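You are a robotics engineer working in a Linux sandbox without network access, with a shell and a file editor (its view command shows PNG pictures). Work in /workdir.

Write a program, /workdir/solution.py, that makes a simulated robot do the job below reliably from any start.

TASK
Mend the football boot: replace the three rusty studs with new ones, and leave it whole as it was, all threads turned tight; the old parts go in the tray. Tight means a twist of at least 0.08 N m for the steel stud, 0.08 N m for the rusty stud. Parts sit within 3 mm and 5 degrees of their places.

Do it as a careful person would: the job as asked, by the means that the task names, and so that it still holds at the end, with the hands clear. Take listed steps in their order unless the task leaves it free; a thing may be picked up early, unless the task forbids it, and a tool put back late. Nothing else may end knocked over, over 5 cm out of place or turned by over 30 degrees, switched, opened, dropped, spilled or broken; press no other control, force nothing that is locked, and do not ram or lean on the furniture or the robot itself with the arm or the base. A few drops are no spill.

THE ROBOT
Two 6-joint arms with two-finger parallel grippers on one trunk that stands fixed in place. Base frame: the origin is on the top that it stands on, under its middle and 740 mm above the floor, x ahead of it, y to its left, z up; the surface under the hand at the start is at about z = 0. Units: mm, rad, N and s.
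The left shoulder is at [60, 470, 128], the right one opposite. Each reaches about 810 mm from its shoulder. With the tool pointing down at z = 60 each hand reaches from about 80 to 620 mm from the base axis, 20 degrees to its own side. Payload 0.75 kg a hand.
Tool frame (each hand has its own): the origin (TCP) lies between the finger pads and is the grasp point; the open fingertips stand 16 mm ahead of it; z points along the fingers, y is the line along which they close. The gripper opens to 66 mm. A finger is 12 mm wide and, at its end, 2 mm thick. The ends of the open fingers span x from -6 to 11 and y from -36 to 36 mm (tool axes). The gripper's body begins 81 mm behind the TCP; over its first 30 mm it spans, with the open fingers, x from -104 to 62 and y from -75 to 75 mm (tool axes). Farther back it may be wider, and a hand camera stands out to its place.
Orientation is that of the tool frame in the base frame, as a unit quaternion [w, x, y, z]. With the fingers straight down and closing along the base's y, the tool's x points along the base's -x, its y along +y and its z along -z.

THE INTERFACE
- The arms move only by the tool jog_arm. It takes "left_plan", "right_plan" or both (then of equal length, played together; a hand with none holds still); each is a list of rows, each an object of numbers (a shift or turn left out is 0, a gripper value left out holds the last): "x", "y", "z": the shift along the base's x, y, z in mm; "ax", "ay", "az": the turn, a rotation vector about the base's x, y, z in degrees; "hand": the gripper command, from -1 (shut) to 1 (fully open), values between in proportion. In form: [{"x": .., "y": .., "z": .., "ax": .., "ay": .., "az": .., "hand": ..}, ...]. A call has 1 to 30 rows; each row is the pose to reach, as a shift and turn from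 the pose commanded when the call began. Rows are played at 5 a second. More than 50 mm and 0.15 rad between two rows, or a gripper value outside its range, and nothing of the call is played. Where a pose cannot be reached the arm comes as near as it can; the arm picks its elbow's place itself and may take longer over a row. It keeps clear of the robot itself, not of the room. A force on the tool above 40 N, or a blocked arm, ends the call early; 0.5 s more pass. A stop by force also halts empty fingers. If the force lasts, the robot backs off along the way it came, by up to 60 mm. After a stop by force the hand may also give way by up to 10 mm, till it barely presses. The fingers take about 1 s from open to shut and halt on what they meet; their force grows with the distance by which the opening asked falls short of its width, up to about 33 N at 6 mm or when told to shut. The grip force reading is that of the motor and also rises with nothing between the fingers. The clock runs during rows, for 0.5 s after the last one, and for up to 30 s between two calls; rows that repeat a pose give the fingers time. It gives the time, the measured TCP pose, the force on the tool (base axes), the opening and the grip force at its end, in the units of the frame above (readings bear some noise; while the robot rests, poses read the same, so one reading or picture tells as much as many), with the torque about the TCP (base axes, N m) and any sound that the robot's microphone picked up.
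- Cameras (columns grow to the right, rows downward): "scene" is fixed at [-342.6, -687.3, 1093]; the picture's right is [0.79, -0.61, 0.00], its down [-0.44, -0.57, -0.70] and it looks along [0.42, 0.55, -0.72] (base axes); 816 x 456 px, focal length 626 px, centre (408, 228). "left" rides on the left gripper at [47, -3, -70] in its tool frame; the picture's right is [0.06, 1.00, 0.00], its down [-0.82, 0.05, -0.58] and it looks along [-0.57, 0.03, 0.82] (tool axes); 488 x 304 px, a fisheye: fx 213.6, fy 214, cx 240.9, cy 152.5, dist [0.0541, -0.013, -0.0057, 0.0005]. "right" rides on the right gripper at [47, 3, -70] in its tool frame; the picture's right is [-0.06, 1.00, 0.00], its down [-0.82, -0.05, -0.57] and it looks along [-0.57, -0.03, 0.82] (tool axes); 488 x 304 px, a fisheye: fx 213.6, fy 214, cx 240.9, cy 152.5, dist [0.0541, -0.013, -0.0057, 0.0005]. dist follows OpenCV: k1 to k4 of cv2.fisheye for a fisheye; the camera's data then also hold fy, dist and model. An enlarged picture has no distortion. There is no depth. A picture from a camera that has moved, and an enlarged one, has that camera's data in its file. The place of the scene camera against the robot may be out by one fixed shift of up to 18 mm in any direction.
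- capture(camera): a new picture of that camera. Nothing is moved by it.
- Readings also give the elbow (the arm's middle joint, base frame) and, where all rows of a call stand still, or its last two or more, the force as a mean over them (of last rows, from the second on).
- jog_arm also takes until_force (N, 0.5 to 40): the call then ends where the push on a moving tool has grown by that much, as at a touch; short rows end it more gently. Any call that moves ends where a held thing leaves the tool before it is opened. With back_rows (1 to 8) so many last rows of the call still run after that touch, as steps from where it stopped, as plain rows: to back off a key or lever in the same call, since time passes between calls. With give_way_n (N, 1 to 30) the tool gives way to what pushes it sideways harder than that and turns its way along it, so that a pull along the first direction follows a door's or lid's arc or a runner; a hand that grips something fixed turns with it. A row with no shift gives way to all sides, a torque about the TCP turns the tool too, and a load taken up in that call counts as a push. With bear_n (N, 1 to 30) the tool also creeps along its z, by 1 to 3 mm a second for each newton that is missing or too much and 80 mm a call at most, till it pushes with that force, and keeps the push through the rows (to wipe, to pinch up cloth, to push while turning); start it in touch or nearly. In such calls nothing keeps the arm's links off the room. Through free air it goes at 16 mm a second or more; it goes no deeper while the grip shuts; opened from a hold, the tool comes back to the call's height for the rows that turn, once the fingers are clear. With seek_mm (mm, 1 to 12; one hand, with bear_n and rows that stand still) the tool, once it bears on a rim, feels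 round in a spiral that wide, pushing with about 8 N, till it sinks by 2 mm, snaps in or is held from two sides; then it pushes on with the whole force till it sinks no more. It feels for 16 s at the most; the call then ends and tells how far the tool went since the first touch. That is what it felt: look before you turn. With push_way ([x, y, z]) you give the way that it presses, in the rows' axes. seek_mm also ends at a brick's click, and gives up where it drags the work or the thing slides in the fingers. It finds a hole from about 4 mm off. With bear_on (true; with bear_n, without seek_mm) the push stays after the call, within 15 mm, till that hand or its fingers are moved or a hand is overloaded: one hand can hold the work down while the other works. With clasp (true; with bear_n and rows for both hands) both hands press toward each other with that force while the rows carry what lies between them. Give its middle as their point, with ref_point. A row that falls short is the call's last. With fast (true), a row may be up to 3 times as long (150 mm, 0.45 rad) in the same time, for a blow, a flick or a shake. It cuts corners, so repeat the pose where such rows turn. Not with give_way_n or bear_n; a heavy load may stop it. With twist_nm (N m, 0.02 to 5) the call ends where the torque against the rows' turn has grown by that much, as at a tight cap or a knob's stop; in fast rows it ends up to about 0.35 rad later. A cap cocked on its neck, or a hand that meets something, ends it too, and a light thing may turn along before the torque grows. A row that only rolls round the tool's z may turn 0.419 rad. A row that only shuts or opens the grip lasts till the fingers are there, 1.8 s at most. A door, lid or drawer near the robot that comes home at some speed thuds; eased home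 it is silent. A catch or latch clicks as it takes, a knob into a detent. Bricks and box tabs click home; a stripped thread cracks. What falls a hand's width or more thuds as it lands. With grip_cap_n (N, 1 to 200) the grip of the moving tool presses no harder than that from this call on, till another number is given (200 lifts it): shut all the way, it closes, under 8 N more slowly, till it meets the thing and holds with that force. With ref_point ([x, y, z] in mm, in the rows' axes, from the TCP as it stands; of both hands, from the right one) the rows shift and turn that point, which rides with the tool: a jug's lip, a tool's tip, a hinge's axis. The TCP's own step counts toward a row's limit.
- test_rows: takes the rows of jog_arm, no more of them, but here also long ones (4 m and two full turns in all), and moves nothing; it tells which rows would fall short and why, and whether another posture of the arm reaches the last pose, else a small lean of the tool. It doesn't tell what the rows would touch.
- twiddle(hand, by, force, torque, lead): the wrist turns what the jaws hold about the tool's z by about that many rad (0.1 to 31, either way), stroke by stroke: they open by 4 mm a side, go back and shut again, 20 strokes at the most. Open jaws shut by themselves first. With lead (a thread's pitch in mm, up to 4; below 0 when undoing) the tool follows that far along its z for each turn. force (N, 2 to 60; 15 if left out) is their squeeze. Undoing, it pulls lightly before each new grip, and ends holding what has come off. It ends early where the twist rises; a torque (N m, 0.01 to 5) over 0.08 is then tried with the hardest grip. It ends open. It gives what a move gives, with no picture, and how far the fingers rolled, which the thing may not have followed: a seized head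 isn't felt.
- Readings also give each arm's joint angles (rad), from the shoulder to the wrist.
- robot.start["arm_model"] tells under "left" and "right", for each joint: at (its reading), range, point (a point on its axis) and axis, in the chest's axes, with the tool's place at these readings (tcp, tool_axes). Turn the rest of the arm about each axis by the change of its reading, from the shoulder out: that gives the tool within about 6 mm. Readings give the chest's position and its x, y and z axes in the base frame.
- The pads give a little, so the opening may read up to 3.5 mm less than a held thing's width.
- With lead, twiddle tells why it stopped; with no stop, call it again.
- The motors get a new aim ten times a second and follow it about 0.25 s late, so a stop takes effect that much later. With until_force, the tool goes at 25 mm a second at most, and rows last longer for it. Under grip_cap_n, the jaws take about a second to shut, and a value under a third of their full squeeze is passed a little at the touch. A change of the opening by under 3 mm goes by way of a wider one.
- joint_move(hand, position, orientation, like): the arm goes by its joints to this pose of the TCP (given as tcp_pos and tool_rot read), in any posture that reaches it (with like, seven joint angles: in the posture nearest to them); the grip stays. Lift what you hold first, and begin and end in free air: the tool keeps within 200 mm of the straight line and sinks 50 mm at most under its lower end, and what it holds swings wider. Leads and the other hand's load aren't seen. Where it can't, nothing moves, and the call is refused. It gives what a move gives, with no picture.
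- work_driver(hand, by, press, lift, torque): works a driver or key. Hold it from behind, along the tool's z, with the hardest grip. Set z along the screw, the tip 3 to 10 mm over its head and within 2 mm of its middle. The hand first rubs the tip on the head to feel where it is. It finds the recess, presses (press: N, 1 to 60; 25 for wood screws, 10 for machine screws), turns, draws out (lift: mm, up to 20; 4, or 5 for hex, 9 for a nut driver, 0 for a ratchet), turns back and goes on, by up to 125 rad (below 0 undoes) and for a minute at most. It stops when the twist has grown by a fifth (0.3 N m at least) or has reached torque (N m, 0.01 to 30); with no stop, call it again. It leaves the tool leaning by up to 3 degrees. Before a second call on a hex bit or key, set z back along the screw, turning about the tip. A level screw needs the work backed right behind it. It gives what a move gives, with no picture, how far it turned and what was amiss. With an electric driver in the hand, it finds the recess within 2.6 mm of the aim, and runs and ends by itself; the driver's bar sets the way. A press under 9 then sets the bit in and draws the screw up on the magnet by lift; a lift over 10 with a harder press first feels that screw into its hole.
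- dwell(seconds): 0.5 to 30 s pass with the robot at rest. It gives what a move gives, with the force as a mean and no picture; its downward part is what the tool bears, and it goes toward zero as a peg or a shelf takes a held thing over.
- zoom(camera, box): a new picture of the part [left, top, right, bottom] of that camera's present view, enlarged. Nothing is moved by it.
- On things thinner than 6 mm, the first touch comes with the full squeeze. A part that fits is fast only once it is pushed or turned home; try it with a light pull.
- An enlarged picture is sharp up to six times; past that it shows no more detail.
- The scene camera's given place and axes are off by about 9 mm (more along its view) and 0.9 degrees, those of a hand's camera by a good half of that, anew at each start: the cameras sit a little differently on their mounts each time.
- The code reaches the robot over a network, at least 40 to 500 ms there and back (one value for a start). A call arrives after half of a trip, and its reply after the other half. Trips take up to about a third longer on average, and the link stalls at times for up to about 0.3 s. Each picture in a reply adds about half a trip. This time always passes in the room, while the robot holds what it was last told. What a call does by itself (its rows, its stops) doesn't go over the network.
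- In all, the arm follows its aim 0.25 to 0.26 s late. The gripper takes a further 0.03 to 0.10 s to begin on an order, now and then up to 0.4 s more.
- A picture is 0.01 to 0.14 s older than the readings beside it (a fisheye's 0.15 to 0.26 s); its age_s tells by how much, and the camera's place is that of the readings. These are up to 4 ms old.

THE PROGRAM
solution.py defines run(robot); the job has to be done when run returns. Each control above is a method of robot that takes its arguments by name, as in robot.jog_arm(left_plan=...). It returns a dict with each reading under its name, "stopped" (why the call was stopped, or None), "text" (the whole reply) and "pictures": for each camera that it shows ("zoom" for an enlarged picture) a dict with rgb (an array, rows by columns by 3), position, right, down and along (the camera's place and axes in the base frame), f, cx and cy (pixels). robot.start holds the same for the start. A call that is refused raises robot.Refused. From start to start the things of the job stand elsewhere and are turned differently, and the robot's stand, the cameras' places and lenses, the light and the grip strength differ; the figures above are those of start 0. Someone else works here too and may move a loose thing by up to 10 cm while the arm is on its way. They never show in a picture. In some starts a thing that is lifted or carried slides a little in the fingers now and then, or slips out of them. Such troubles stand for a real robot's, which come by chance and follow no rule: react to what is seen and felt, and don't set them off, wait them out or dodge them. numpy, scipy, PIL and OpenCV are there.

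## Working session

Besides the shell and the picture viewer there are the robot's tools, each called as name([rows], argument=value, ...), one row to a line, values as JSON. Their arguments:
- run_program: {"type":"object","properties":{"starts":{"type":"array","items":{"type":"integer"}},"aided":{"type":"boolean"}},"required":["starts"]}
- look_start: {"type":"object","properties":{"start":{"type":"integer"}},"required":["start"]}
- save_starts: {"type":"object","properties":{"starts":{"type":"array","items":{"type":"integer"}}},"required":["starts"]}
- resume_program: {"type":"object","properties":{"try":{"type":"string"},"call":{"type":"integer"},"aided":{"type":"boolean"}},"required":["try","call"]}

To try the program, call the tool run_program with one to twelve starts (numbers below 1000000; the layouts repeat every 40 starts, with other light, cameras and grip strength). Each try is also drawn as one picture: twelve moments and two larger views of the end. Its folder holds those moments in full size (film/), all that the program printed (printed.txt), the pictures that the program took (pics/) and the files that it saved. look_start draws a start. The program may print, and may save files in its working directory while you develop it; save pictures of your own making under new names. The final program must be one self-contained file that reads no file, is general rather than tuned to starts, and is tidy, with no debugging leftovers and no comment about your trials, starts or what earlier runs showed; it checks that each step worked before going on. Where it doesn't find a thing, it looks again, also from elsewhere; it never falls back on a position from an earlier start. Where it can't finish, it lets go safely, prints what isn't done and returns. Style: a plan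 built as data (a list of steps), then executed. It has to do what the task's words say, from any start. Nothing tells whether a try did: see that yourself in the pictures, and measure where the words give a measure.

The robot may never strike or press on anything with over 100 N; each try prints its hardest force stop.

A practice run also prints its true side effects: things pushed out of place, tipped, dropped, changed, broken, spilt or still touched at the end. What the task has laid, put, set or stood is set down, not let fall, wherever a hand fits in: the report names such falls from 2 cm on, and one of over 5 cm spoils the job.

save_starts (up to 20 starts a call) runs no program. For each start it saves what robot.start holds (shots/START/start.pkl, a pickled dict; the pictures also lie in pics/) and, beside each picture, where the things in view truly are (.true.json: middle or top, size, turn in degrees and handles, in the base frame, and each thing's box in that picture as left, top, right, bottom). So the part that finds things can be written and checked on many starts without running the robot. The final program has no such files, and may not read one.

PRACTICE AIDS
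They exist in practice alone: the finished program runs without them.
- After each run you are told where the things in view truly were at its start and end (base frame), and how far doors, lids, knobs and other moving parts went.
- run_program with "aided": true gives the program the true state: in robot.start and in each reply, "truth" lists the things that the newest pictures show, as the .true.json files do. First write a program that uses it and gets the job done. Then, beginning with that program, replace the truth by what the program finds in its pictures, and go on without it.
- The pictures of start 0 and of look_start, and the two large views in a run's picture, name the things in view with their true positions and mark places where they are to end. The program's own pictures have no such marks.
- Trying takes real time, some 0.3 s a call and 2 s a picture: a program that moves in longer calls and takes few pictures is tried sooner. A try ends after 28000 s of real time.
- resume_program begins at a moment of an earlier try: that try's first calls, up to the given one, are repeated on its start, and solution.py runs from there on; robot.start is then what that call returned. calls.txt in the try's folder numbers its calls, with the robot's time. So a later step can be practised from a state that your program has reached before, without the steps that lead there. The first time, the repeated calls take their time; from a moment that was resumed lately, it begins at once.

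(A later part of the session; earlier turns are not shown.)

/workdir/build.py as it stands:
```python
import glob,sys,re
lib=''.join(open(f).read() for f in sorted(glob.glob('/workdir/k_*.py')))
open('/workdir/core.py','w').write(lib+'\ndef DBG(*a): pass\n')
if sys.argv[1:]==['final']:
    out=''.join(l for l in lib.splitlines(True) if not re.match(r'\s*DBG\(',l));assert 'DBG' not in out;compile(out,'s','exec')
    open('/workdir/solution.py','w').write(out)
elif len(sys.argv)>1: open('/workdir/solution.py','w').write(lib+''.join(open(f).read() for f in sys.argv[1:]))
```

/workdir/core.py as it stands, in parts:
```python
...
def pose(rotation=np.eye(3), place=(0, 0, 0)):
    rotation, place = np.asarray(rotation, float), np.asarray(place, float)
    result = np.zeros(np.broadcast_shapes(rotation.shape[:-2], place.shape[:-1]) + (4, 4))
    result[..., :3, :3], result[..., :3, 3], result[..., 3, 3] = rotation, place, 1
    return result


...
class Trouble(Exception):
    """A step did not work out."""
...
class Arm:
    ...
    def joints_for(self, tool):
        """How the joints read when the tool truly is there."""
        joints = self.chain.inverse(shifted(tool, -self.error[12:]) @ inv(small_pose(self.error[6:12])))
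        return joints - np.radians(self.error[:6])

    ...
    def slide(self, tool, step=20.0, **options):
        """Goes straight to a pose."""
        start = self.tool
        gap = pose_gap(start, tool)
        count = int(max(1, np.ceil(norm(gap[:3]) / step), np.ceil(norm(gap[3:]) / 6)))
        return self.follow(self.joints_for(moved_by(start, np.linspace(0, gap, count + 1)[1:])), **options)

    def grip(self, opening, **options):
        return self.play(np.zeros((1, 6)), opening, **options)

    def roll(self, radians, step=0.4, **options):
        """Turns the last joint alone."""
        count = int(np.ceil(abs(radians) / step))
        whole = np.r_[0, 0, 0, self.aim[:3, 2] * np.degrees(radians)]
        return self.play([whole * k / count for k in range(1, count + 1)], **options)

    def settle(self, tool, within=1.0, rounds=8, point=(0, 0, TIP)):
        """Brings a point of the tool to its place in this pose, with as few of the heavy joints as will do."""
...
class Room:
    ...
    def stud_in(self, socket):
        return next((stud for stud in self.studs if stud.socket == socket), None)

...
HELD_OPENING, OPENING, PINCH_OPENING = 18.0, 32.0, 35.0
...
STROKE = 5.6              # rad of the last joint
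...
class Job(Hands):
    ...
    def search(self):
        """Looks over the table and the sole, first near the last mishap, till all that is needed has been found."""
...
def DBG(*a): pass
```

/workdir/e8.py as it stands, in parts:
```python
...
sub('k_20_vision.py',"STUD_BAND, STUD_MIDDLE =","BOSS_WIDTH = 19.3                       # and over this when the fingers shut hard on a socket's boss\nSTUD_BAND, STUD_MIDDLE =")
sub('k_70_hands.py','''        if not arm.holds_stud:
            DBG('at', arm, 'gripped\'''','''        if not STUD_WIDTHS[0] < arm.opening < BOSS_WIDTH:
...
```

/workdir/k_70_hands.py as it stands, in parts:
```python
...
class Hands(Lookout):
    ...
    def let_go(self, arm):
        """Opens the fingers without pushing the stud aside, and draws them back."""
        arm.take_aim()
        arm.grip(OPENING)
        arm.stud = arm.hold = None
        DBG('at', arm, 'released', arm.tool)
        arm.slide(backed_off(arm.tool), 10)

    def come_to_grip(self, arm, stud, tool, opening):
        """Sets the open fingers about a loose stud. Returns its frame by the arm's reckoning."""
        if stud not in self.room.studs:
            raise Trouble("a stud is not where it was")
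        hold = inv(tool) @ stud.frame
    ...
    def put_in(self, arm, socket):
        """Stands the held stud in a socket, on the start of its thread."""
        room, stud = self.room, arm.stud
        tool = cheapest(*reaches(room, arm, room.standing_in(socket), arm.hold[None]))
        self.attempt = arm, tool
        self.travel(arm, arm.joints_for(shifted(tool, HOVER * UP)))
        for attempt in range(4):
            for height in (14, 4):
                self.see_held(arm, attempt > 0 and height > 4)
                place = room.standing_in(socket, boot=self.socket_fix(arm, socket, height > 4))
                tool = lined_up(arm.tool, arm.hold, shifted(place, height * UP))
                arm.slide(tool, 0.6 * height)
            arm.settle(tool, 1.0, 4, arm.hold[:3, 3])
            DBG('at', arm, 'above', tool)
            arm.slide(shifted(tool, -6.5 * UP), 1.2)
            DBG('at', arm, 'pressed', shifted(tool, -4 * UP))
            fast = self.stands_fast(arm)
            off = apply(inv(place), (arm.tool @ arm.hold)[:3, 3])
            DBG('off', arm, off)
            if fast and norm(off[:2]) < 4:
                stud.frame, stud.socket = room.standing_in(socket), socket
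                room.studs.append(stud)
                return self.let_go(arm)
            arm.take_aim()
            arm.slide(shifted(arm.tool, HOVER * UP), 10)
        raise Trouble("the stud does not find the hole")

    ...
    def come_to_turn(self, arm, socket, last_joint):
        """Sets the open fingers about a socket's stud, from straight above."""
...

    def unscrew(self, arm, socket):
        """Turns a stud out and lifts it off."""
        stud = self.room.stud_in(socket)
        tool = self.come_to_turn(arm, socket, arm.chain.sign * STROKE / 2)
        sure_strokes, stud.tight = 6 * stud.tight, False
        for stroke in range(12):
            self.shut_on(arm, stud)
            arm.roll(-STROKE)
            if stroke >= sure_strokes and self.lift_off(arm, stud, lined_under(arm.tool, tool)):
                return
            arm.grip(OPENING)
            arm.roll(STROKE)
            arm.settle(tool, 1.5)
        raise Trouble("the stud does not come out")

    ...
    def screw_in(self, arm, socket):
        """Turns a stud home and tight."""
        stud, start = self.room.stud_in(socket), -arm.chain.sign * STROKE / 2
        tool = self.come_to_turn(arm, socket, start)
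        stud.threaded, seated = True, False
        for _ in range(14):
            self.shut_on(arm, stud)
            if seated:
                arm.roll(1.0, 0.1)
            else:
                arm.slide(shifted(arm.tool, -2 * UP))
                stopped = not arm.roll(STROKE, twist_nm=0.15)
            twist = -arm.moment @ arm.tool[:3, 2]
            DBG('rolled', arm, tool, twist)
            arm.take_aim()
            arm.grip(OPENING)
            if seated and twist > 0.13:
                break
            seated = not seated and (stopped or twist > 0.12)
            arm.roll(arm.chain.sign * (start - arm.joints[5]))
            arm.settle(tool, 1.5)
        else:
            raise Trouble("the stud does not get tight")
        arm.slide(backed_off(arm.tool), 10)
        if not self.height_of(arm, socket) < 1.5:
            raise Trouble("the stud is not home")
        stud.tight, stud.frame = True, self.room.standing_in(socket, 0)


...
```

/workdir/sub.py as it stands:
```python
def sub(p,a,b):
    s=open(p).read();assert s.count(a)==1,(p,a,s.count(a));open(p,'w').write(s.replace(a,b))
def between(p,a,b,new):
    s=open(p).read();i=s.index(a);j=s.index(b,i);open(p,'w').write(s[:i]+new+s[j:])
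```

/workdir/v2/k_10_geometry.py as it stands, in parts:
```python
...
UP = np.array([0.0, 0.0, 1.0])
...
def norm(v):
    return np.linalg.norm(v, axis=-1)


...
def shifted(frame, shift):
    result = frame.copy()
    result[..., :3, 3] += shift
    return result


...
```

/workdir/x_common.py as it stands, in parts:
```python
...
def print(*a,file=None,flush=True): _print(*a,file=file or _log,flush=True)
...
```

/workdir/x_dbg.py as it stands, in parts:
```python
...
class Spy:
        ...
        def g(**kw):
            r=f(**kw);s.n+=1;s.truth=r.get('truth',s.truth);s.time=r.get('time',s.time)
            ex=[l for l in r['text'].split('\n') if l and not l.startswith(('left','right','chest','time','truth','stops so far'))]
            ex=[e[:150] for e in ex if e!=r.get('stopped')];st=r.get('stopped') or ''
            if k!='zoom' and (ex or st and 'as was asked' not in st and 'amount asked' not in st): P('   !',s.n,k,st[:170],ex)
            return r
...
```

View /workdir/runs/046_start270/film.png

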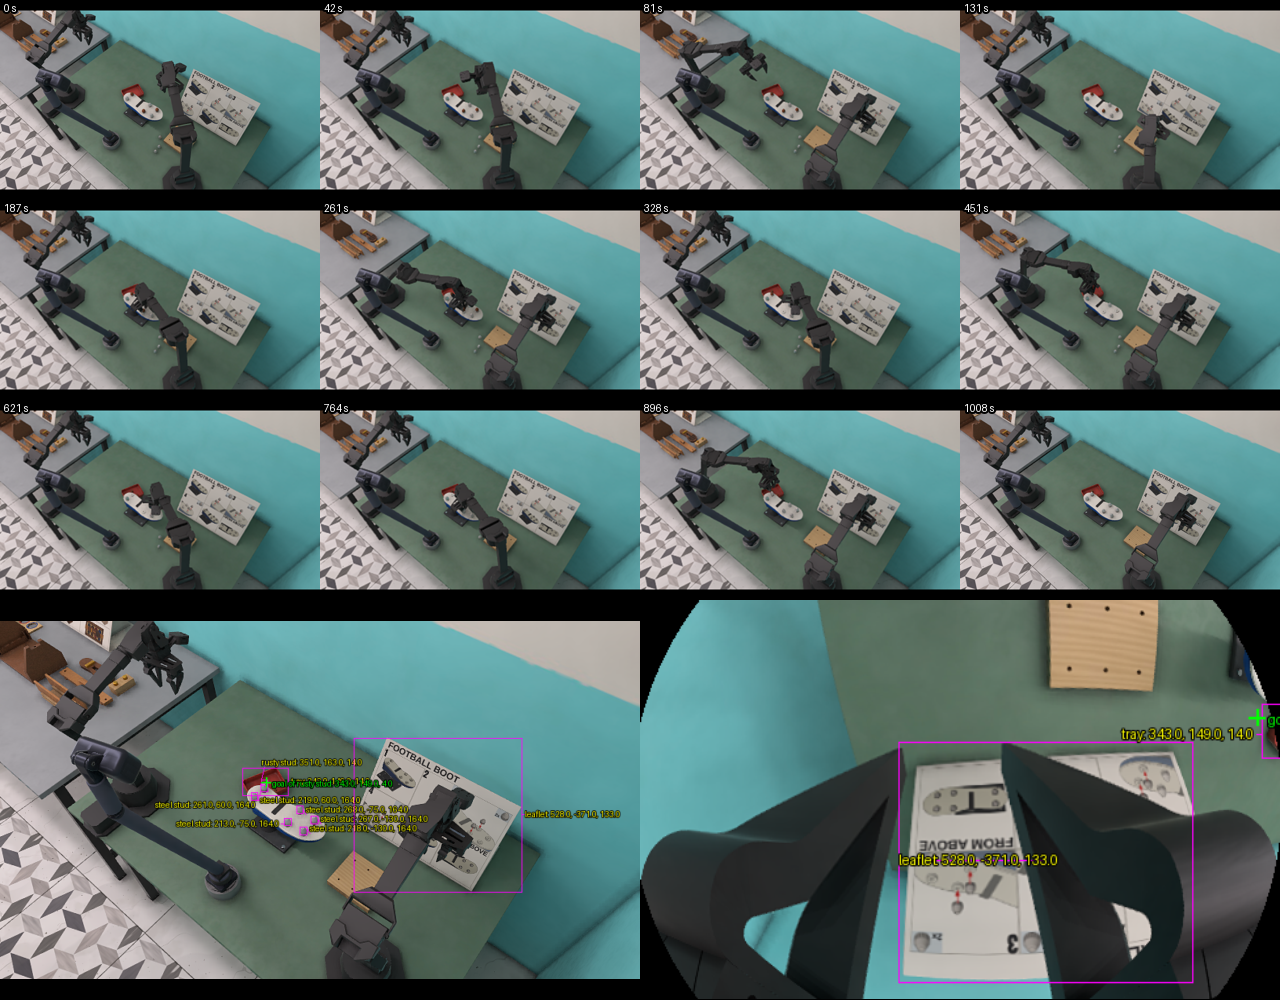

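```bash
cd /workdir; sed -n '575,632p' runs/046_start237/calls.txt | tr '\n' ';'; echo; cat runs/04[01456]_*/log.txt | grep ' at rolled' | python3 -c "
import sys,re,numpy as np
R=[]
for l in sys.stdin:
    m=re.search(r'rolled \[(.*?)\] q7 (\S+) w (\S+) F \[(.*?)\] Mz (\S+)',l);g=[float(x) for x in m[1].split()];R.append([np.hypot(g[0],g[1]),g[2],float(m[2]),float(m[3]),float(m[5])])
R=np.array(R);print(len(R));print(np.histogram(R[:,0],[0,1,2,3,4,5,6,7,8,10,20])[0]);np.set_printoptions(precision=2,suppress=True);print(R[(R[:,0]>5.5)|(R[:,3]<16.5)])
print(np.histogram(-R[:,4],np.arange(-.1,.45,.05))[0])
"; grep -h -e ' at rolled' -e '===== .*screw_in' runs/046_start237/log.txt | cut -c1-170
```

```text
575 940.2 s jog_arm;576 941.5 s jog_arm;577 942.4 s jog_arm;578 946.0 s jog_arm;579 946.9 s joint_move;580 948.0 s jog_arm;581 951.5 s jog_arm;582 952.4 s jog_arm;583 953.8 s jog_arm;584 954.7 s jog_arm;585 958.2 s jog_arm;586 959.2 s joint_move;587 960.3 s jog_arm;588 963.8 s jog_arm;589 965.1 s jog_arm;590 966.1 s jog_arm;591 969.6 s jog_arm;592 970.5 s joint_move;593 971.6 s jog_arm;594 975.1 s jog_arm;595 976.4 s jog_arm;596 977.3 s jog_arm;597 980.7 s jog_arm;598 981.6 s joint_move;599 982.6 s joint_move;600 983.9 s jog_arm;601 986.0 s jog_arm;602 987.0 s joint_move;603 991.7 s jog_arm;604 992.6 s jog_arm;605 993.7 s jog_arm;606 996.4 s jog_arm;607 997.3 s joint_move;608 998.4 s jog_arm;609 1000.0 s jog_arm;610 1000.9 s jog_arm;611 1002.2 s jog_arm;612 1003.1 s jog_arm;613 1004.9 s jog_arm;614 1005.8 s joint_move;615 1006.8 s joint_move;616 1007.9 s jog_arm;617 1009.4 s jog_arm;618 1010.3 s jog_arm;619 1011.3 s jog_arm;620 1012.2 s jog_arm;621 1013.2 s jog_arm;622 1014.1 s jog_arm;623 1015.0 s jog_arm;624 1016.4 s jog_arm;625 1019.0 s jog_arm;626 1020.0 s joint_move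;627 1021.1 s jog_arm;628 1022.6 s jog_arm;629 1023.9 s dwell;630 1024.0 s zoom;631 1024.5 s zoom;632 1030.8 s jog_arm;
318
[ 69 129  72  21  21   3   1   1   0   1]
[[ 5.98  0.3  -1.83 17.3  -0.32]
 [ 5.63 -0.3  -1.84 17.5  -0.31]
 [ 7.3  -0.1   1.83 17.5  -0.16]
 [ 6.16 -0.7   1.64 16.    0.01]
 [14.09  0.    1.88  0.    0.03]]
[11 77 59 12  1 35 40 64 18  1]
===== 346 t582 r step screw_in r 1
399 t678 r at rolled [-5.   3.6 -0.7] q7 1.64 w 16.0 F [ 0.1  0.  -2.9] Mz 0.01 [('s', [267.0, -30.0, 164.0], -167.0, 0)]
405 t688 r at rolled [-2.6  1.3  0.7] q7 -1.84 w 17.7 F [-1.  -1.8 -0.1] Mz -0.30 [('s', [267.0, -30.0, 164.0], -174.0, 0)]
===== 447 t740 r step screw_in l 5
505 t840 l at rolled [ 0.3 -0.7 -1.8] q7 -1.87 w 17.5 F [ 0.6 -1.3  0.2] Mz -0.01 [('s', [261.0, 160.0, 164.0], -21.0, 0)]
511 t850 l at rolled [1.3 0.1 0.1] q7 1.83 w 17.5 F [ 0.4 -1.9  0.9] Mz -0.21 [('s', [261.0, 160.0, 164.0], -38.0, 0)]
===== 548 t896 r step screw_in r 2
598 t982 r at rolled [-12.4   6.7   0. ] q7 1.88 w 0.0 F [-1.4 -1.4 -1.3] Mz 0.03 [('s', [213.0, 25.0, 164.0], -30.0, 0)]
606 t996 r at rolled [-1.   0.9  0.5] q7 -1.81 w 17.5 F [ 3.2  9.5 -0.6] Mz -0.02 [('s', [213.0, 25.0, 164.0], 30.0, 0)]
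614 t1006 r at rolled [-2.4  2.  -1.2] q7 -1.39 w 17.5 F [-0.7 -3.3 -0.1] Mz 0.03 [('s', [213.0, 25.0, 164.0], -29.0, 0)]
625 t1019 r at rolled [-4.7  0.9 -0.1] q7 -1.83 w 17.4 F [0.7 0.6 0.1] Mz -0.30 [('s', [213.0, 25.0, 164.0], -45.0, 0)]
```

```bash
cd /workdir; cat > e9.py <<'E'
from sub import *
sub('k_70_hands.py','''    def unscrew(self, arm, socket):''','''    def turn_back(self, arm, tool):
        """Opens the fingers and rolls them back to this pose; if the stroke has drawn them aside, it centres them first."""
        arm.grip(OPENING)
        for _ in range(3):
            aside = (arm.tool - tool)[:3, 3]
            if norm(aside) < 4:
                arm.roll(arm.chain.sign * (arm.joints_for(tool)[5] - arm.joints[5]))
                return arm.settle(tool, 1.5)
            DBG('aside', arm, aside)
            arm.slide(shifted(arm.tool, -aside), 3, until_force=12)
        raise Trouble("the fingers have run off the stud")

    def unscrew(self, arm, socket):''')
sub('k_70_hands.py','''            arm.grip(OPENING)
            arm.roll(STROKE)
            arm.settle(tool, 1.5)
''','''            self.turn_back(arm, tool)
''')
sub('k_70_hands.py','''        stud, start = self.room.stud_in(socket), -arm.chain.sign * STROKE / 2
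        tool = self.come_to_turn(arm, socket, start)
''','''        stud = self.room.stud_in(socket)
        tool = self.come_to_turn(arm, socket, -arm.chain.sign * STROKE / 2)
''')
sub('k_70_hands.py','''            arm.grip(OPENING)
            if seated and twist > 0.13:
                break
            seated = not seated and (stopped or twist > 0.12)
            arm.roll(arm.chain.sign * (start - arm.joints[5]))
            arm.settle(tool, 1.5)
        else:
            raise Trouble("the stud does not get tight")
''','''            if seated and twist > 0.13:
                break
            seated = not seated and (stopped or twist > 0.12)
            self.turn_back(arm, tool)
        else:
            raise Trouble("the stud does not get tight")
        arm.grip(OPENING)
''')
sub('k_70_hands.py','twist_nm=0.15','twist_nm=0.11')
sub('k_70_hands.py','arm.slide(shifted(tool, -6.5 * UP), 1.2)','arm.slide(shifted(tool, -6.5 * UP), 1.2, until_force=22)')
E
python3 e9.py; grep -n -A40 'def inverse' k_10_geometry.py | head -70; python3 build.py final && python3 lint.py
```

```text
140:    def inverse(self, tool):
141-        """Joint angles with the elbow up and the wrist bent down; nan where out of reach."""
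142-        reach = tool[..., :3, 3] - self.hand * tool[..., :3, 2] - self.shoulder
143-        heading, distance = np.arctan2(reach[..., 1], reach[..., 0]), norm(reach)
144-        with np.errstate(invalid="ignore"):
145-            inner = np.arccos((distance ** 2 + self.upper ** 2 - self.fore ** 2) / (2 * distance * self.upper))
146-            bend = np.arccos((distance ** 2 - self.upper ** 2 - self.fore ** 2) / (2 * self.fore * self.upper))
147-        q1 = np.arccos(reach[..., 2] / distance) - inner - self.lean
148-        q2 = bend + self.lean
149-        fore = about(2, heading) @ about(1, q1 + q2 - np.pi / 2)
150-        m = np.swapaxes(fore, -1, -2) @ tool[..., :3, :3] @ self.TOOL.T
151-        return np.stack([self.sign * heading, q1, q2, self.sign * np.arctan2(m[..., 1, 0], -m[..., 2, 0]),
152-                         np.arccos(np.clip(m[..., 0, 0], -1, 1)),
153-                         self.sign * np.arctan2(m[..., 0, 1], m[..., 0, 2])], axis=-1)
154-
155-    def slack(self, q):
156-        """How far (rad) the joints are from their ends, from a straight elbow and a straight wrist."""
157-        low, high = self.limits.T.copy()
158-        low[2], low[4] = self.lean + 0.15, 0.25
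159-        return np.nan_to_num(np.minimum(q - low, high - q).min(axis=-1), nan=-1.0)
once []
attrs never read set()
undefined set()
2181 lines; long: 1
```

```bash
cd /workdir; cat > e10.py <<'E'
from sub import *
sub('k_70_hands.py','"""Opens the fingers and rolls them back to this pose; if the stroke has drawn them aside, it centres them first."""','"""Opens the fingers, centres them if the stroke has drawn them aside, and rolls them back to this pose."""')
sub('k_70_hands.py','for _ in range(14):','for _ in range(18):')
E
python3 e10.py; python3 build.py final && python3 lint.py; python3 build.py x_dbg.py x_5.py
```

```text
once []
attrs never read set()
undefined set()
2181 lines; long: 0
```

run_program(starts=[237,281,292,303,314,325,336,347,358,369,380,394], aided=true)

```text
start 237: the program ran to its end; ended at 1034 s after 640 calls; force stops 0; side effects: none; picture: runs/047_start237/film.png
truly, at the start (base frame, mm): steel stud middle [219.0, 160.0, 164.0], turned -90.0 degrees; steel stud middle [304.0, -26.0, 13.0], turned 20.0 degrees; steel stud middle [167.0, -15.0, 13.0], turned -35.0 degrees; steel stud middle [268.0, 25.0, 164.0], turned -90.0 degrees; steel stud middle [218.0, -30.0, 164.0], turned -90.0 degrees; steel stud middle [151.0, -187.0, 13.0], turned -171.0 degrees; rusty stud middle [261.0, 160.0, 164.0], turned -90.0 degrees; rusty stud middle [213.0, 25.0, 164.0], turned -90.0 degrees; rusty stud middle [267.0, -30.0, 164.0], turned -90.0 degrees; scrap tray top [124.0, 270.0, 4.0], turned -70.0 degrees; tray middle [124.0, 270.0, 14.0], turned -70.0 degrees
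truly, at the end (base frame, mm): steel stud middle [219.0, 160.0, 164.0], turned -90.0 degrees; steel stud middle [261.0, 160.0, 164.0], turned -13.0 degrees; steel stud middle [213.0, 25.0, 164.0], turned 105.0 degrees; steel stud middle [268.0, 25.0, 164.0], turned -90.0 degrees; steel stud middle [218.0, -30.0, 164.0], turned -90.0 degrees; steel stud middle [267.0, -30.0, 164.0], turned 157.0 degrees; rusty stud middle [102.0, 278.0, 14.0], turned 121.0 degrees; rusty stud middle [135.0, 268.0, 15.0], turned 93.0 degrees; rusty stud middle [151.0, 230.0, 14.0], turned 25.0 degrees; scrap tray top [124.0, 271.0, 4.0], turned -70.0 degrees; tray middle [124.0, 271.0, 14.0], turned -70.0 degrees
Done: the new studs are tight, the old ones in the tray

start 281: the program ran to its end; ended at 1040 s after 698 calls; force stops 0; side effects: none; picture: runs/047_start281/film.png
truly, at the start (base frame, mm): steel stud middle [219.0, 60.0, 164.0], turned -90.0 degrees; steel stud middle [165.0, -383.0, 10.0], turned 77.0 degrees; steel stud middle [224.0, -223.0, 13.0], turned 12.0 degrees; steel stud middle [268.0, -75.0, 164.0], turned -90.0 degrees; steel stud middle [218.0, -130.0, 164.0], turned -90.0 degrees; steel stud middle [125.0, -188.0, 13.0], turned 91.0 degrees; rusty stud middle [261.0, 60.0, 164.0], turned -90.0 degrees; rusty stud middle [213.0, -75.0, 164.0], turned -90.0 degrees; rusty stud middle [267.0, -130.0, 164.0], turned -90.0 degrees; scrap tray top [221.0, 184.0, 4.0], turned 7.0 degrees; leaflet middle [465.0, -217.0, 133.0], turned -88.0 degrees; tray middle [221.0, 184.0, 14.0], turned 7.0 degrees
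truly, at the end (base frame, mm): steel stud middle [219.0, 60.0, 164.0], turned -90.0 degrees; steel stud middle [213.0, -75.0, 164.0], turned -57.0 degrees; steel stud middle [261.0, 60.0, 164.0], turned 0.0 degrees; steel stud middle [268.0, -75.0, 164.0], turned -90.0 degrees; steel stud middle [218.0, -130.0, 164.0], turned -90.0 degrees; steel stud middle [267.0, -130.0, 164.0], turned -17.0 degrees; rusty stud middle [186.0, 177.0, 17.0], turned -101.0 degrees; rusty stud middle [234.0, 195.0, 14.0], turned -40.0 degrees; rusty stud middle [210.0, 174.0, 14.0], turned 176.0 degrees; scrap tray top [221.0, 182.0, 4.0], turned 7.0 degrees; leaflet middle [465.0, -217.0, 133.0], turned -88.0 degrees; tray middle [221.0, 182.0, 14.0], turned 7.0 degrees
Planning anew: the stud is not home
Done: the new studs are tight, the old ones in the tray

start 292: the program ran to its end; ended at 1070 s after 660 calls; force stops 0; side effects: none; picture: runs/047_start292/film.png
truly, at the start (base frame, mm): steel stud middle [269.0, 110.0, 164.0], turned -90.0 degrees; steel stud middle [283.0, -143.0, 13.0], turned 55.0 degrees; steel stud middle [297.0, -397.0, 13.0], turned 68.0 degrees; steel stud middle [318.0, -25.0, 164.0], turned -90.0 degrees; steel stud middle [268.0, -80.0, 164.0], turned -90.0 degrees; steel stud middle [195.0, -71.0, 13.0], turned -117.0 degrees; rusty stud middle [311.0, 110.0, 164.0], turned -90.0 degrees; rusty stud middle [263.0, -25.0, 164.0], turned -90.0 degrees; rusty stud middle [317.0, -80.0, 164.0], turned -90.0 degrees; scrap tray top [210.0, 257.0, 4.0], turned -89.0 degrees; tray middle [210.0, 257.0, 14.0], turned -89.0 degrees; leaflet middle [614.0, -153.0, 133.0], turned -87.0 degrees
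truly, at the end (base frame, mm): steel stud middle [269.0, 110.0, 164.0], turned -90.0 degrees; steel stud middle [311.0, 110.0, 164.0], turned 64.0 degrees; steel stud middle [263.0, -25.0, 164.0], turned 101.0 degrees; steel stud middle [318.0, -25.0, 164.0], turned -90.0 degrees; steel stud middle [268.0, -80.0, 164.0], turned -90.0 degrees; steel stud middle [317.0, -80.0, 164.0], turned 15.0 degrees; rusty stud middle [209.0, 233.0, 14.0], turned -180.0 degrees; rusty stud middle [194.0, 269.0, 14.0], turned -170.0 degrees; rusty stud middle [244.0, 278.0, 14.0], turned 91.0 degrees; scrap tray top [210.0, 256.0, 4.0], turned -89.0 degrees; tray middle [210.0, 256.0, 14.0], turned -89.0 degrees
Done: the new studs are tight, the old ones in the tray

start 303: the program ran to its end; ended at 926 s after 584 calls; force stops 0; side effects: none; picture: runs/047_start303/film.png
truly, at the start (base frame, mm): steel stud middle [269.0, 60.0, 164.0], turned -90.0 degrees; steel stud middle [194.0, -224.0, 13.0], turned 20.0 degrees; steel stud middle [234.0, -283.0, 13.0], turned -36.0 degrees; steel stud middle [318.0, -75.0, 164.0], turned -90.0 degrees; steel stud middle [268.0, -130.0, 164.0], turned -90.0 degrees; steel stud middle [372.0, -417.0, 10.0], turned -1.0 degrees; rusty stud middle [311.0, 60.0, 164.0], turned -90.0 degrees; rusty stud middle [263.0, -75.0, 164.0], turned -90.0 degrees; rusty stud middle [317.0, -130.0, 164.0], turned -90.0 degrees; scrap tray top [151.0, 25.0, 4.0], turned 108.0 degrees; leaflet middle [574.0, -300.0, 133.0], turned -82.0 degrees; tray middle [151.0, 25.0, 14.0], turned 108.0 degrees
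truly, at the end (base frame, mm): steel stud middle [269.0, 60.0, 164.0], turned -90.0 degrees; steel stud middle [317.0, -130.0, 164.0], turned 92.0 degrees; steel stud middle [311.0, 60.0, 164.0], turned 36.0 degrees; steel stud middle [318.0, -75.0, 164.0], turned -90.0 degrees; steel stud middle [268.0, -130.0, 164.0], turned -90.0 degrees; steel stud middle [263.0, -75.0, 164.0], turned 79.0 degrees; rusty stud middle [161.0, -4.0, 17.0], turned -170.0 degrees; rusty stud middle [140.0, 56.0, 17.0], turned -126.0 degrees; rusty stud middle [151.0, 25.0, 17.0], turned 179.0 degrees; scrap tray top [152.0, 26.0, 4.0], turned 108.0 degrees; leaflet middle [574.0, -300.0, 133.0], turned -82.0 degrees
Planning anew: the stud is not home
Done: the new studs are tight, the old ones in the tray

start 314: the program ran to its end; ended at 1048 s after 624 calls; force stops 0; side effects: none; picture: runs/047_start314/film.png
truly, at the start (base frame, mm): steel stud middle [269.0, 160.0, 164.0], turned -90.0 degrees; steel stud middle [357.0, -12.0, 13.0], turned 102.0 degrees; steel stud middle [211.0, -303.0, 13.0], turned 59.0 degrees; steel stud middle [318.0, 25.0, 164.0], turned -90.0 degrees; steel stud middle [268.0, -30.0, 164.0], turned -90.0 degrees; steel stud middle [178.0, -164.0, 13.0], turned 128.0 degrees; rusty stud middle [311.0, 160.0, 164.0], turned -90.0 degrees; rusty stud middle [263.0, 25.0, 164.0], turned -90.0 degrees; rusty stud middle [317.0, -30.0, 164.0], turned -90.0 degrees; scrap tray top [166.0, 236.0, 4.0], turned -121.0 degrees; tray middle [166.0, 236.0, 14.0], turned -121.0 degrees; leaflet middle [513.0, -214.0, 133.0], turned -98.0 degrees
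truly, at the end (base frame, mm): steel stud middle [269.0, 160.0, 164.0], turned -90.0 degrees; steel stud middle [311.0, 160.0, 164.0], turned 151.0 degrees; steel stud middle [263.0, 25.0, 164.0], turned 105.0 degrees; steel stud middle [318.0, 25.0, 164.0], turned -90.0 degrees; steel stud middle [268.0, -30.0, 164.0], turned -90.0 degrees; steel stud middle [317.0, -30.0, 164.0], turned 151.0 degrees; rusty stud middle [140.0, 225.0, 15.0], turned 95.0 degrees; rusty stud middle [178.0, 259.0, 14.0], turned -149.0 degrees; rusty stud middle [162.0, 227.0, 14.0], turned 106.0 degrees; scrap tray top [166.0, 236.0, 4.0], turned -121.0 degrees; leaflet middle [513.0, -214.0, 133.0], turned -98.0 degrees; tray middle [166.0, 236.0, 14.0], turned -121.0 degrees
Done: the new studs are tight, the old ones in the tray

start 325: the program ran to its end; ended at 998 s after 629 calls; force stops 1, the hardest at 40 N; side effects: none; picture: runs/047_start325/film.png
truly, at the start (base frame, mm): steel stud middle [269.0, 60.0, 164.0], turned -90.0 degrees; steel stud middle [416.0, -74.0, 13.0], turned 47.0 degrees; steel stud middle [297.0, -436.0, 13.0], turned 72.0 degrees; steel stud middle [318.0, -75.0, 164.0], turned -90.0 degrees; steel stud middle [268.0, -130.0, 164.0], turned -90.0 degrees; steel stud middle [407.0, -385.0, 10.0], turned -126.0 degrees; rusty stud middle [311.0, 60.0, 164.0], turned -90.0 degrees; rusty stud middle [263.0, -75.0, 164.0], turned -90.0 degrees; rusty stud middle [317.0, -130.0, 164.0], turned -90.0 degrees; scrap tray top [213.0, 212.0, 4.0], turned -87.0 degrees; leaflet middle [557.0, -253.0, 133.0], turned -92.0 degrees; tray middle [213.0, 212.0, 14.0], turned -87.0 degrees
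truly, at the end (base frame, mm): steel stud middle [269.0, 60.0, 164.0], turned -90.0 degrees; steel stud middle [317.0, -130.0, 164.0], turned 76.0 degrees; steel stud middle [263.0, -75.0, 164.0], turned 88.0 degrees; steel stud middle [318.0, -75.0, 164.0], turned -90.0 degrees; steel stud middle [268.0, -130.0, 164.0], turned -90.0 degrees; steel stud middle [311.0, 60.0, 164.0], turned 174.0 degrees; rusty stud middle [198.0, 217.0, 17.0], turned -117.0 degrees; rusty stud middle [215.0, 253.0, 15.0], turned 31.0 degrees; rusty stud middle [220.0, 185.0, 14.0], turned -3.0 degrees; scrap tray top [214.0, 215.0, 4.0], turned -87.0 degrees; tray middle [214.0, 215.0, 14.0], turned -87.0 degrees; leaflet middle [557.0, -253.0, 133.0], turned -92.0 degrees
Done: the new studs are tight, the old ones in the tray

start 336: the program ran to its end; ended at 1027 s after 621 calls; force stops 0; side effects: none; picture: runs/047_start336/film.png
truly, at the start (base frame, mm): steel stud middle [219.0, 160.0, 164.0], turned -90.0 degrees; steel stud middle [151.0, -305.0, 13.0], turned -116.0 degrees; steel stud middle [171.0, -265.0, 13.0], turned -37.0 degrees; steel stud middle [268.0, 25.0, 164.0], turned -90.0 degrees; steel stud middle [218.0, -30.0, 164.0], turned -90.0 degrees; steel stud middle [347.0, -108.0, 13.0], turned -70.0 degrees; rusty stud middle [261.0, 160.0, 164.0], turned -90.0 degrees; rusty stud middle [213.0, 25.0, 164.0], turned -90.0 degrees; rusty stud middle [267.0, -30.0, 164.0], turned -90.0 degrees; scrap tray top [230.0, 341.0, 4.0], turned -113.0 degrees; tray middle [230.0, 341.0, 14.0], turned -113.0 degrees; leaflet middle [508.0, -213.0, 133.0], turned -81.0 degrees
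truly, at the end (base frame, mm): steel stud middle [219.0, 160.0, 164.0], turned -90.0 degrees; steel stud middle [261.0, 160.0, 164.0], turned 164.0 degrees; steel stud middle [213.0, 25.0, 164.0], turned -23.0 degrees; steel stud middle [268.0, 25.0, 164.0], turned -90.0 degrees; steel stud middle [218.0, -30.0, 164.0], turned -90.0 degrees; steel stud middle [267.0, -30.0, 164.0], turned -95.0 degrees; rusty stud middle [242.0, 374.0, 17.0], turned -51.0 degrees; rusty stud middle [229.0, 345.0, 17.0], turned -99.0 degrees; rusty stud middle [217.0, 313.0, 17.0], turned 90.0 degrees; scrap tray top [230.0, 340.0, 4.0], turned -114.0 degrees; tray middle [230.0, 340.0, 14.0], turned -114.0 degrees; leaflet middle [508.0, -213.0, 133.0], turned -81.0 degrees
Done: the new studs are tight, the old ones in the tray

start 347: the program ran to its end; ended at 968 s after 331 calls; force stops 0; side effects: rusty stud is still touched; picture: runs/047_start347/film.png
truly, at the start (base frame, mm): steel stud middle [269.0, 10.0, 164.0], turned -90.0 degrees; steel stud middle [225.0, -394.0, 13.0], turned 62.0 degrees; steel stud middle [394.0, -238.0, 13.0], turned 143.0 degrees; steel stud middle [318.0, -125.0, 164.0], turned -90.0 degrees; steel stud middle [268.0, -180.0, 164.0], turned -90.0 degrees; steel stud middle [428.0, -312.0, 10.0], turned -32.0 degrees; rusty stud middle [311.0, 10.0, 164.0], turned -90.0 degrees; rusty stud middle [263.0, -125.0, 164.0], turned -90.0 degrees; rusty stud middle [317.0, -180.0, 164.0], turned -90.0 degrees; scrap tray top [402.0, 207.0, 4.0], turned -95.0 degrees; leaflet middle [562.0, -293.0, 133.0], turned -80.0 degrees; tray middle [402.0, 207.0, 14.0], turned -95.0 degrees
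truly, at the end (base frame, mm): steel stud middle [225.0, -394.0, 13.0], turned 62.0 degrees; steel stud middle [394.0, -238.0, 13.0], turned 143.0 degrees; steel stud middle [318.0, -125.0, 164.0], turned -90.0 degrees; steel stud middle [268.0, -180.0, 164.0], turned -90.0 degrees; steel stud middle [412.0, -298.0, 10.0], turned 15.0 degrees; rusty stud middle [403.0, 207.0, 17.0], turned -103.0 degrees; rusty stud middle [261.0, -123.0, 225.0], turned -134.0 degrees; rusty stud middle [317.0, -180.0, 164.0], turned -90.0 degrees; scrap tray top [402.0, 206.0, 4.0], turned -95.0 degrees; leaflet middle [562.0, -293.0, 133.0], turned -80.0 degrees; tray middle [402.0, 206.0, 14.0], turned -95.0 degrees
Planning anew: the fingers missed the stud
Planning anew: the left arm finds no free way
Planning anew: the left arm finds no free way
Planning anew: the left arm finds no free way
Planning anew: the left arm finds no free way
Planning anew: the left arm finds no free way
Planning anew: the left arm finds no free way
Planning anew: the left arm finds no free way
Planning anew: the left arm finds no free way
Planning anew: NaN is not a number from 0 to 488
BUG
Planning anew: NaN is not a number from 0 to 488
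BUG
Planning anew: NaN is not a number from 0 to 488
BUG
Planning anew: the left arm finds no free way
Planning anew: the left arm finds no free way
Planning anew: the left arm finds no free way
Planning anew: the left arm finds no free way
Planning anew: NaN is not a number from 0 to 488
BUG
Planning anew: NaN is not a number from 0 to 488
BUG
Planning anew: the left arm finds no free way
Planning anew: NaN is not a number from 0 to 488
BUG
Planning anew: NaN is not a number from 0 to 488
BUG
Planning anew: the left arm finds no free way
Planning anew: the left arm finds no free way
Planning anew: the left arm finds no free way
Planning anew: NaN is not a number from 0 to 488
BUG
Planning anew: NaN is not a number from 0 to 488
BUG
Planning anew: NaN is not a number from 0 to 488
BUG
Planning anew: NaN is not a number from 0 to 488
BUG
Planning anew: the left arm finds no free way
Planning anew: the left arm finds no free way
Planning anew: NaN is not a number from 0 to 488
BUG
Planning anew: the left arm finds no free way
Planning anew: NaN is not a number from 0 to 488
BUG
Planning anew: the left arm finds no free way
Planning anew: NaN is not a number from 0 to 488
BUG
Planning anew: the left arm finds no free way
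Planning anew: NaN is not a number from 0 to 488
BUG
Planning anew: the left arm finds no free way
While clearing the hands: NaN is not a number from 0 to 488
While clearing the hands: the left arm finds no free way
Not done: 2 sockets are empty, 1 old studs are still in the boot, 2 old studs are not seen in the tray

start 358: the program ran to its end; ended at 998 s after 659 calls; force stops 0; side effects: none; picture: runs/047_start358/film.png
truly, at the start (base frame, mm): steel stud middle [269.0, 110.0, 164.0], turned -90.0 degrees; steel stud middle [223.0, -38.0, 13.0], turned 55.0 degrees; steel stud middle [221.0, -153.0, 13.0], turned -16.0 degrees; steel stud middle [318.0, -25.0, 164.0], turned -90.0 degrees; steel stud middle [268.0, -80.0, 164.0], turned -90.0 degrees; steel stud middle [169.0, -301.0, 13.0], turned -90.0 degrees; rusty stud middle [311.0, 110.0, 164.0], turned -90.0 degrees; rusty stud middle [263.0, -25.0, 164.0], turned -90.0 degrees; rusty stud middle [317.0, -80.0, 164.0], turned -90.0 degrees; scrap tray top [398.0, 197.0, 4.0], turned -76.0 degrees; tray middle [398.0, 197.0, 14.0], turned -76.0 degrees; leaflet middle [569.0, -300.0, 133.0], turned -99.0 degrees
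truly, at the end (base frame, mm): steel stud middle [269.0, 110.0, 164.0], turned -90.0 degrees; steel stud middle [311.0, 110.0, 164.0], turned -156.0 degrees; steel stud middle [317.0, -80.0, 164.0], turned 54.0 degrees; steel stud middle [318.0, -25.0, 164.0], turned -90.0 degrees; steel stud middle [268.0, -80.0, 164.0], turned -90.0 degrees; steel stud middle [263.0, -25.0, 164.0], turned -58.0 degrees; rusty stud middle [389.0, 231.0, 17.0], turned -16.0 degrees; rusty stud middle [380.0, 193.0, 14.0], turned 103.0 degrees; rusty stud middle [403.0, 179.0, 14.0], turned 101.0 degrees; scrap tray top [397.0, 198.0, 4.0], turned -76.0 degrees; leaflet middle [569.0, -300.0, 133.0], turned -99.0 degrees; tray middle [397.0, 198.0, 14.0], turned -76.0 degrees
Done: the new studs are tight, the old ones in the tray

start 369: the program ran to its end; ended at 1059 s after 640 calls; force stops 0; side effects: none; picture: runs/047_start369/film.png
truly, at the start (base frame, mm): steel stud middle [219.0, 60.0, 164.0], turned -90.0 degrees; steel stud middle [115.0, -173.0, 13.0], turned -90.0 degrees; steel stud middle [357.0, -82.0, 13.0], turned -142.0 degrees; steel stud middle [268.0, -75.0, 164.0], turned -90.0 degrees; steel stud middle [218.0, -130.0, 164.0], turned -90.0 degrees; steel stud middle [201.0, -165.0, 13.0], turned -178.0 degrees; rusty stud middle [261.0, 60.0, 164.0], turned -90.0 degrees; rusty stud middle [213.0, -75.0, 164.0], turned -90.0 degrees; rusty stud middle [267.0, -130.0, 164.0], turned -90.0 degrees; scrap tray top [205.0, 170.0, 4.0], turned 37.0 degrees; tray middle [205.0, 170.0, 14.0], turned 37.0 degrees; leaflet middle [478.0, -400.0, 133.0], turned -82.0 degrees
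truly, at the end (base frame, mm): steel stud middle [219.0, 60.0, 164.0], turned -90.0 degrees; steel stud middle [213.0, -75.0, 164.0], turned -122.0 degrees; steel stud middle [267.0, -130.0, 164.0], turned -18.0 degrees; steel stud middle [268.0, -75.0, 164.0], turned -90.0 degrees; steel stud middle [218.0, -130.0, 164.0], turned -90.0 degrees; steel stud middle [261.0, 60.0, 164.0], turned -96.0 degrees; rusty stud middle [188.0, 157.0, 14.0], turned 50.0 degrees; rusty stud middle [207.0, 189.0, 13.0], turned -2.0 degrees; rusty stud middle [188.0, 180.0, 14.0], turned -115.0 degrees; scrap tray top [205.0, 171.0, 4.0], turned 37.0 degrees; leaflet middle [478.0, -400.0, 133.0], turned -82.0 degrees; tray middle [205.0, 171.0, 14.0], turned 37.0 degrees
Done: the new studs are tight, the old ones in the tray

start 380: the program ran to its end; ended at 1062 s after 726 calls; force stops 1, the hardest at 40 N; side effects: none; picture: runs/047_start380/film.png
truly, at the start (base frame, mm): steel stud middle [269.0, 60.0, 164.0], turned -90.0 degrees; steel stud middle [369.0, -46.0, 13.0], turned 38.0 degrees; steel stud middle [209.0, -300.0, 13.0], turned 77.0 degrees; steel stud middle [318.0, -75.0, 164.0], turned -90.0 degrees; steel stud middle [268.0, -130.0, 164.0], turned -90.0 degrees; steel stud middle [175.0, -244.0, 13.0], turned -39.0 degrees; rusty stud middle [311.0, 60.0, 164.0], turned -90.0 degrees; rusty stud middle [263.0, -75.0, 164.0], turned -90.0 degrees; rusty stud middle [317.0, -130.0, 164.0], turned -90.0 degrees; scrap tray top [410.0, 167.0, 4.0], turned -79.0 degrees; leaflet middle [510.0, -145.0, 133.0], turned -91.0 degrees
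truly, at the end (base frame, mm): steel stud middle [269.0, 60.0, 164.0], turned -90.0 degrees; steel stud middle [311.0, 60.0, 164.0], turned 92.0 degrees; steel stud middle [263.0, -75.0, 164.0], turned 20.0 degrees; steel stud middle [318.0, -75.0, 164.0], turned -90.0 degrees; steel stud middle [268.0, -130.0, 164.0], turned -90.0 degrees; steel stud middle [317.0, -130.0, 164.0], turned 17.0 degrees; rusty stud middle [404.0, 189.0, 14.0], turned -166.0 degrees; rusty stud middle [424.0, 149.0, 14.0], turned 14.0 degrees; rusty stud middle [396.0, 137.0, 15.0], turned 9.0 degrees; scrap tray top [409.0, 167.0, 4.0], turned -79.0 degrees
Done: the new studs are tight, the old ones in the tray

start 394: the program ran to its end; ended at 1208 s after 635 calls; force stops 0; side effects: none; picture: runs/047_start394/film.png
truly, at the start (base frame, mm): steel stud middle [269.0, 160.0, 164.0], turned -90.0 degrees; steel stud middle [357.0, -12.0, 13.0], turned 102.0 degrees; steel stud middle [211.0, -303.0, 13.0], turned 59.0 degrees; steel stud middle [318.0, 25.0, 164.0], turned -90.0 degrees; steel stud middle [268.0, -30.0, 164.0], turned -90.0 degrees; steel stud middle [178.0, -164.0, 13.0], turned 128.0 degrees; rusty stud middle [311.0, 160.0, 164.0], turned -90.0 degrees; rusty stud middle [263.0, 25.0, 164.0], turned -90.0 degrees; rusty stud middle [317.0, -30.0, 164.0], turned -90.0 degrees; scrap tray top [166.0, 236.0, 4.0], turned -121.0 degrees; tray middle [166.0, 236.0, 14.0], turned -121.0 degrees; leaflet middle [513.0, -214.0, 133.0], turned -98.0 degrees
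truly, at the end (base frame, mm): steel stud middle [269.0, 160.0, 164.0], turned -90.0 degrees; steel stud middle [311.0, 160.0, 164.0], turned 146.0 degrees; steel stud middle [263.0, 25.0, 164.0], turned 19.0 degrees; steel stud middle [318.0, 25.0, 164.0], turned -90.0 degrees; steel stud middle [268.0, -30.0, 164.0], turned -90.0 degrees; steel stud middle [317.0, -30.0, 164.0], turned -18.0 degrees; rusty stud middle [150.0, 208.0, 17.0], turned 118.0 degrees; rusty stud middle [190.0, 241.0, 17.0], turned 51.0 degrees; rusty stud middle [157.0, 252.0, 14.0], turned 28.0 degrees; scrap tray top [166.0, 235.0, 4.0], turned -121.0 degrees; leaflet middle [513.0, -214.0, 133.0], turned -98.0 degrees; tray middle [166.0, 235.0, 14.0], turned -121.0 degrees
Done: the new studs are tight, the old ones in the tray
```

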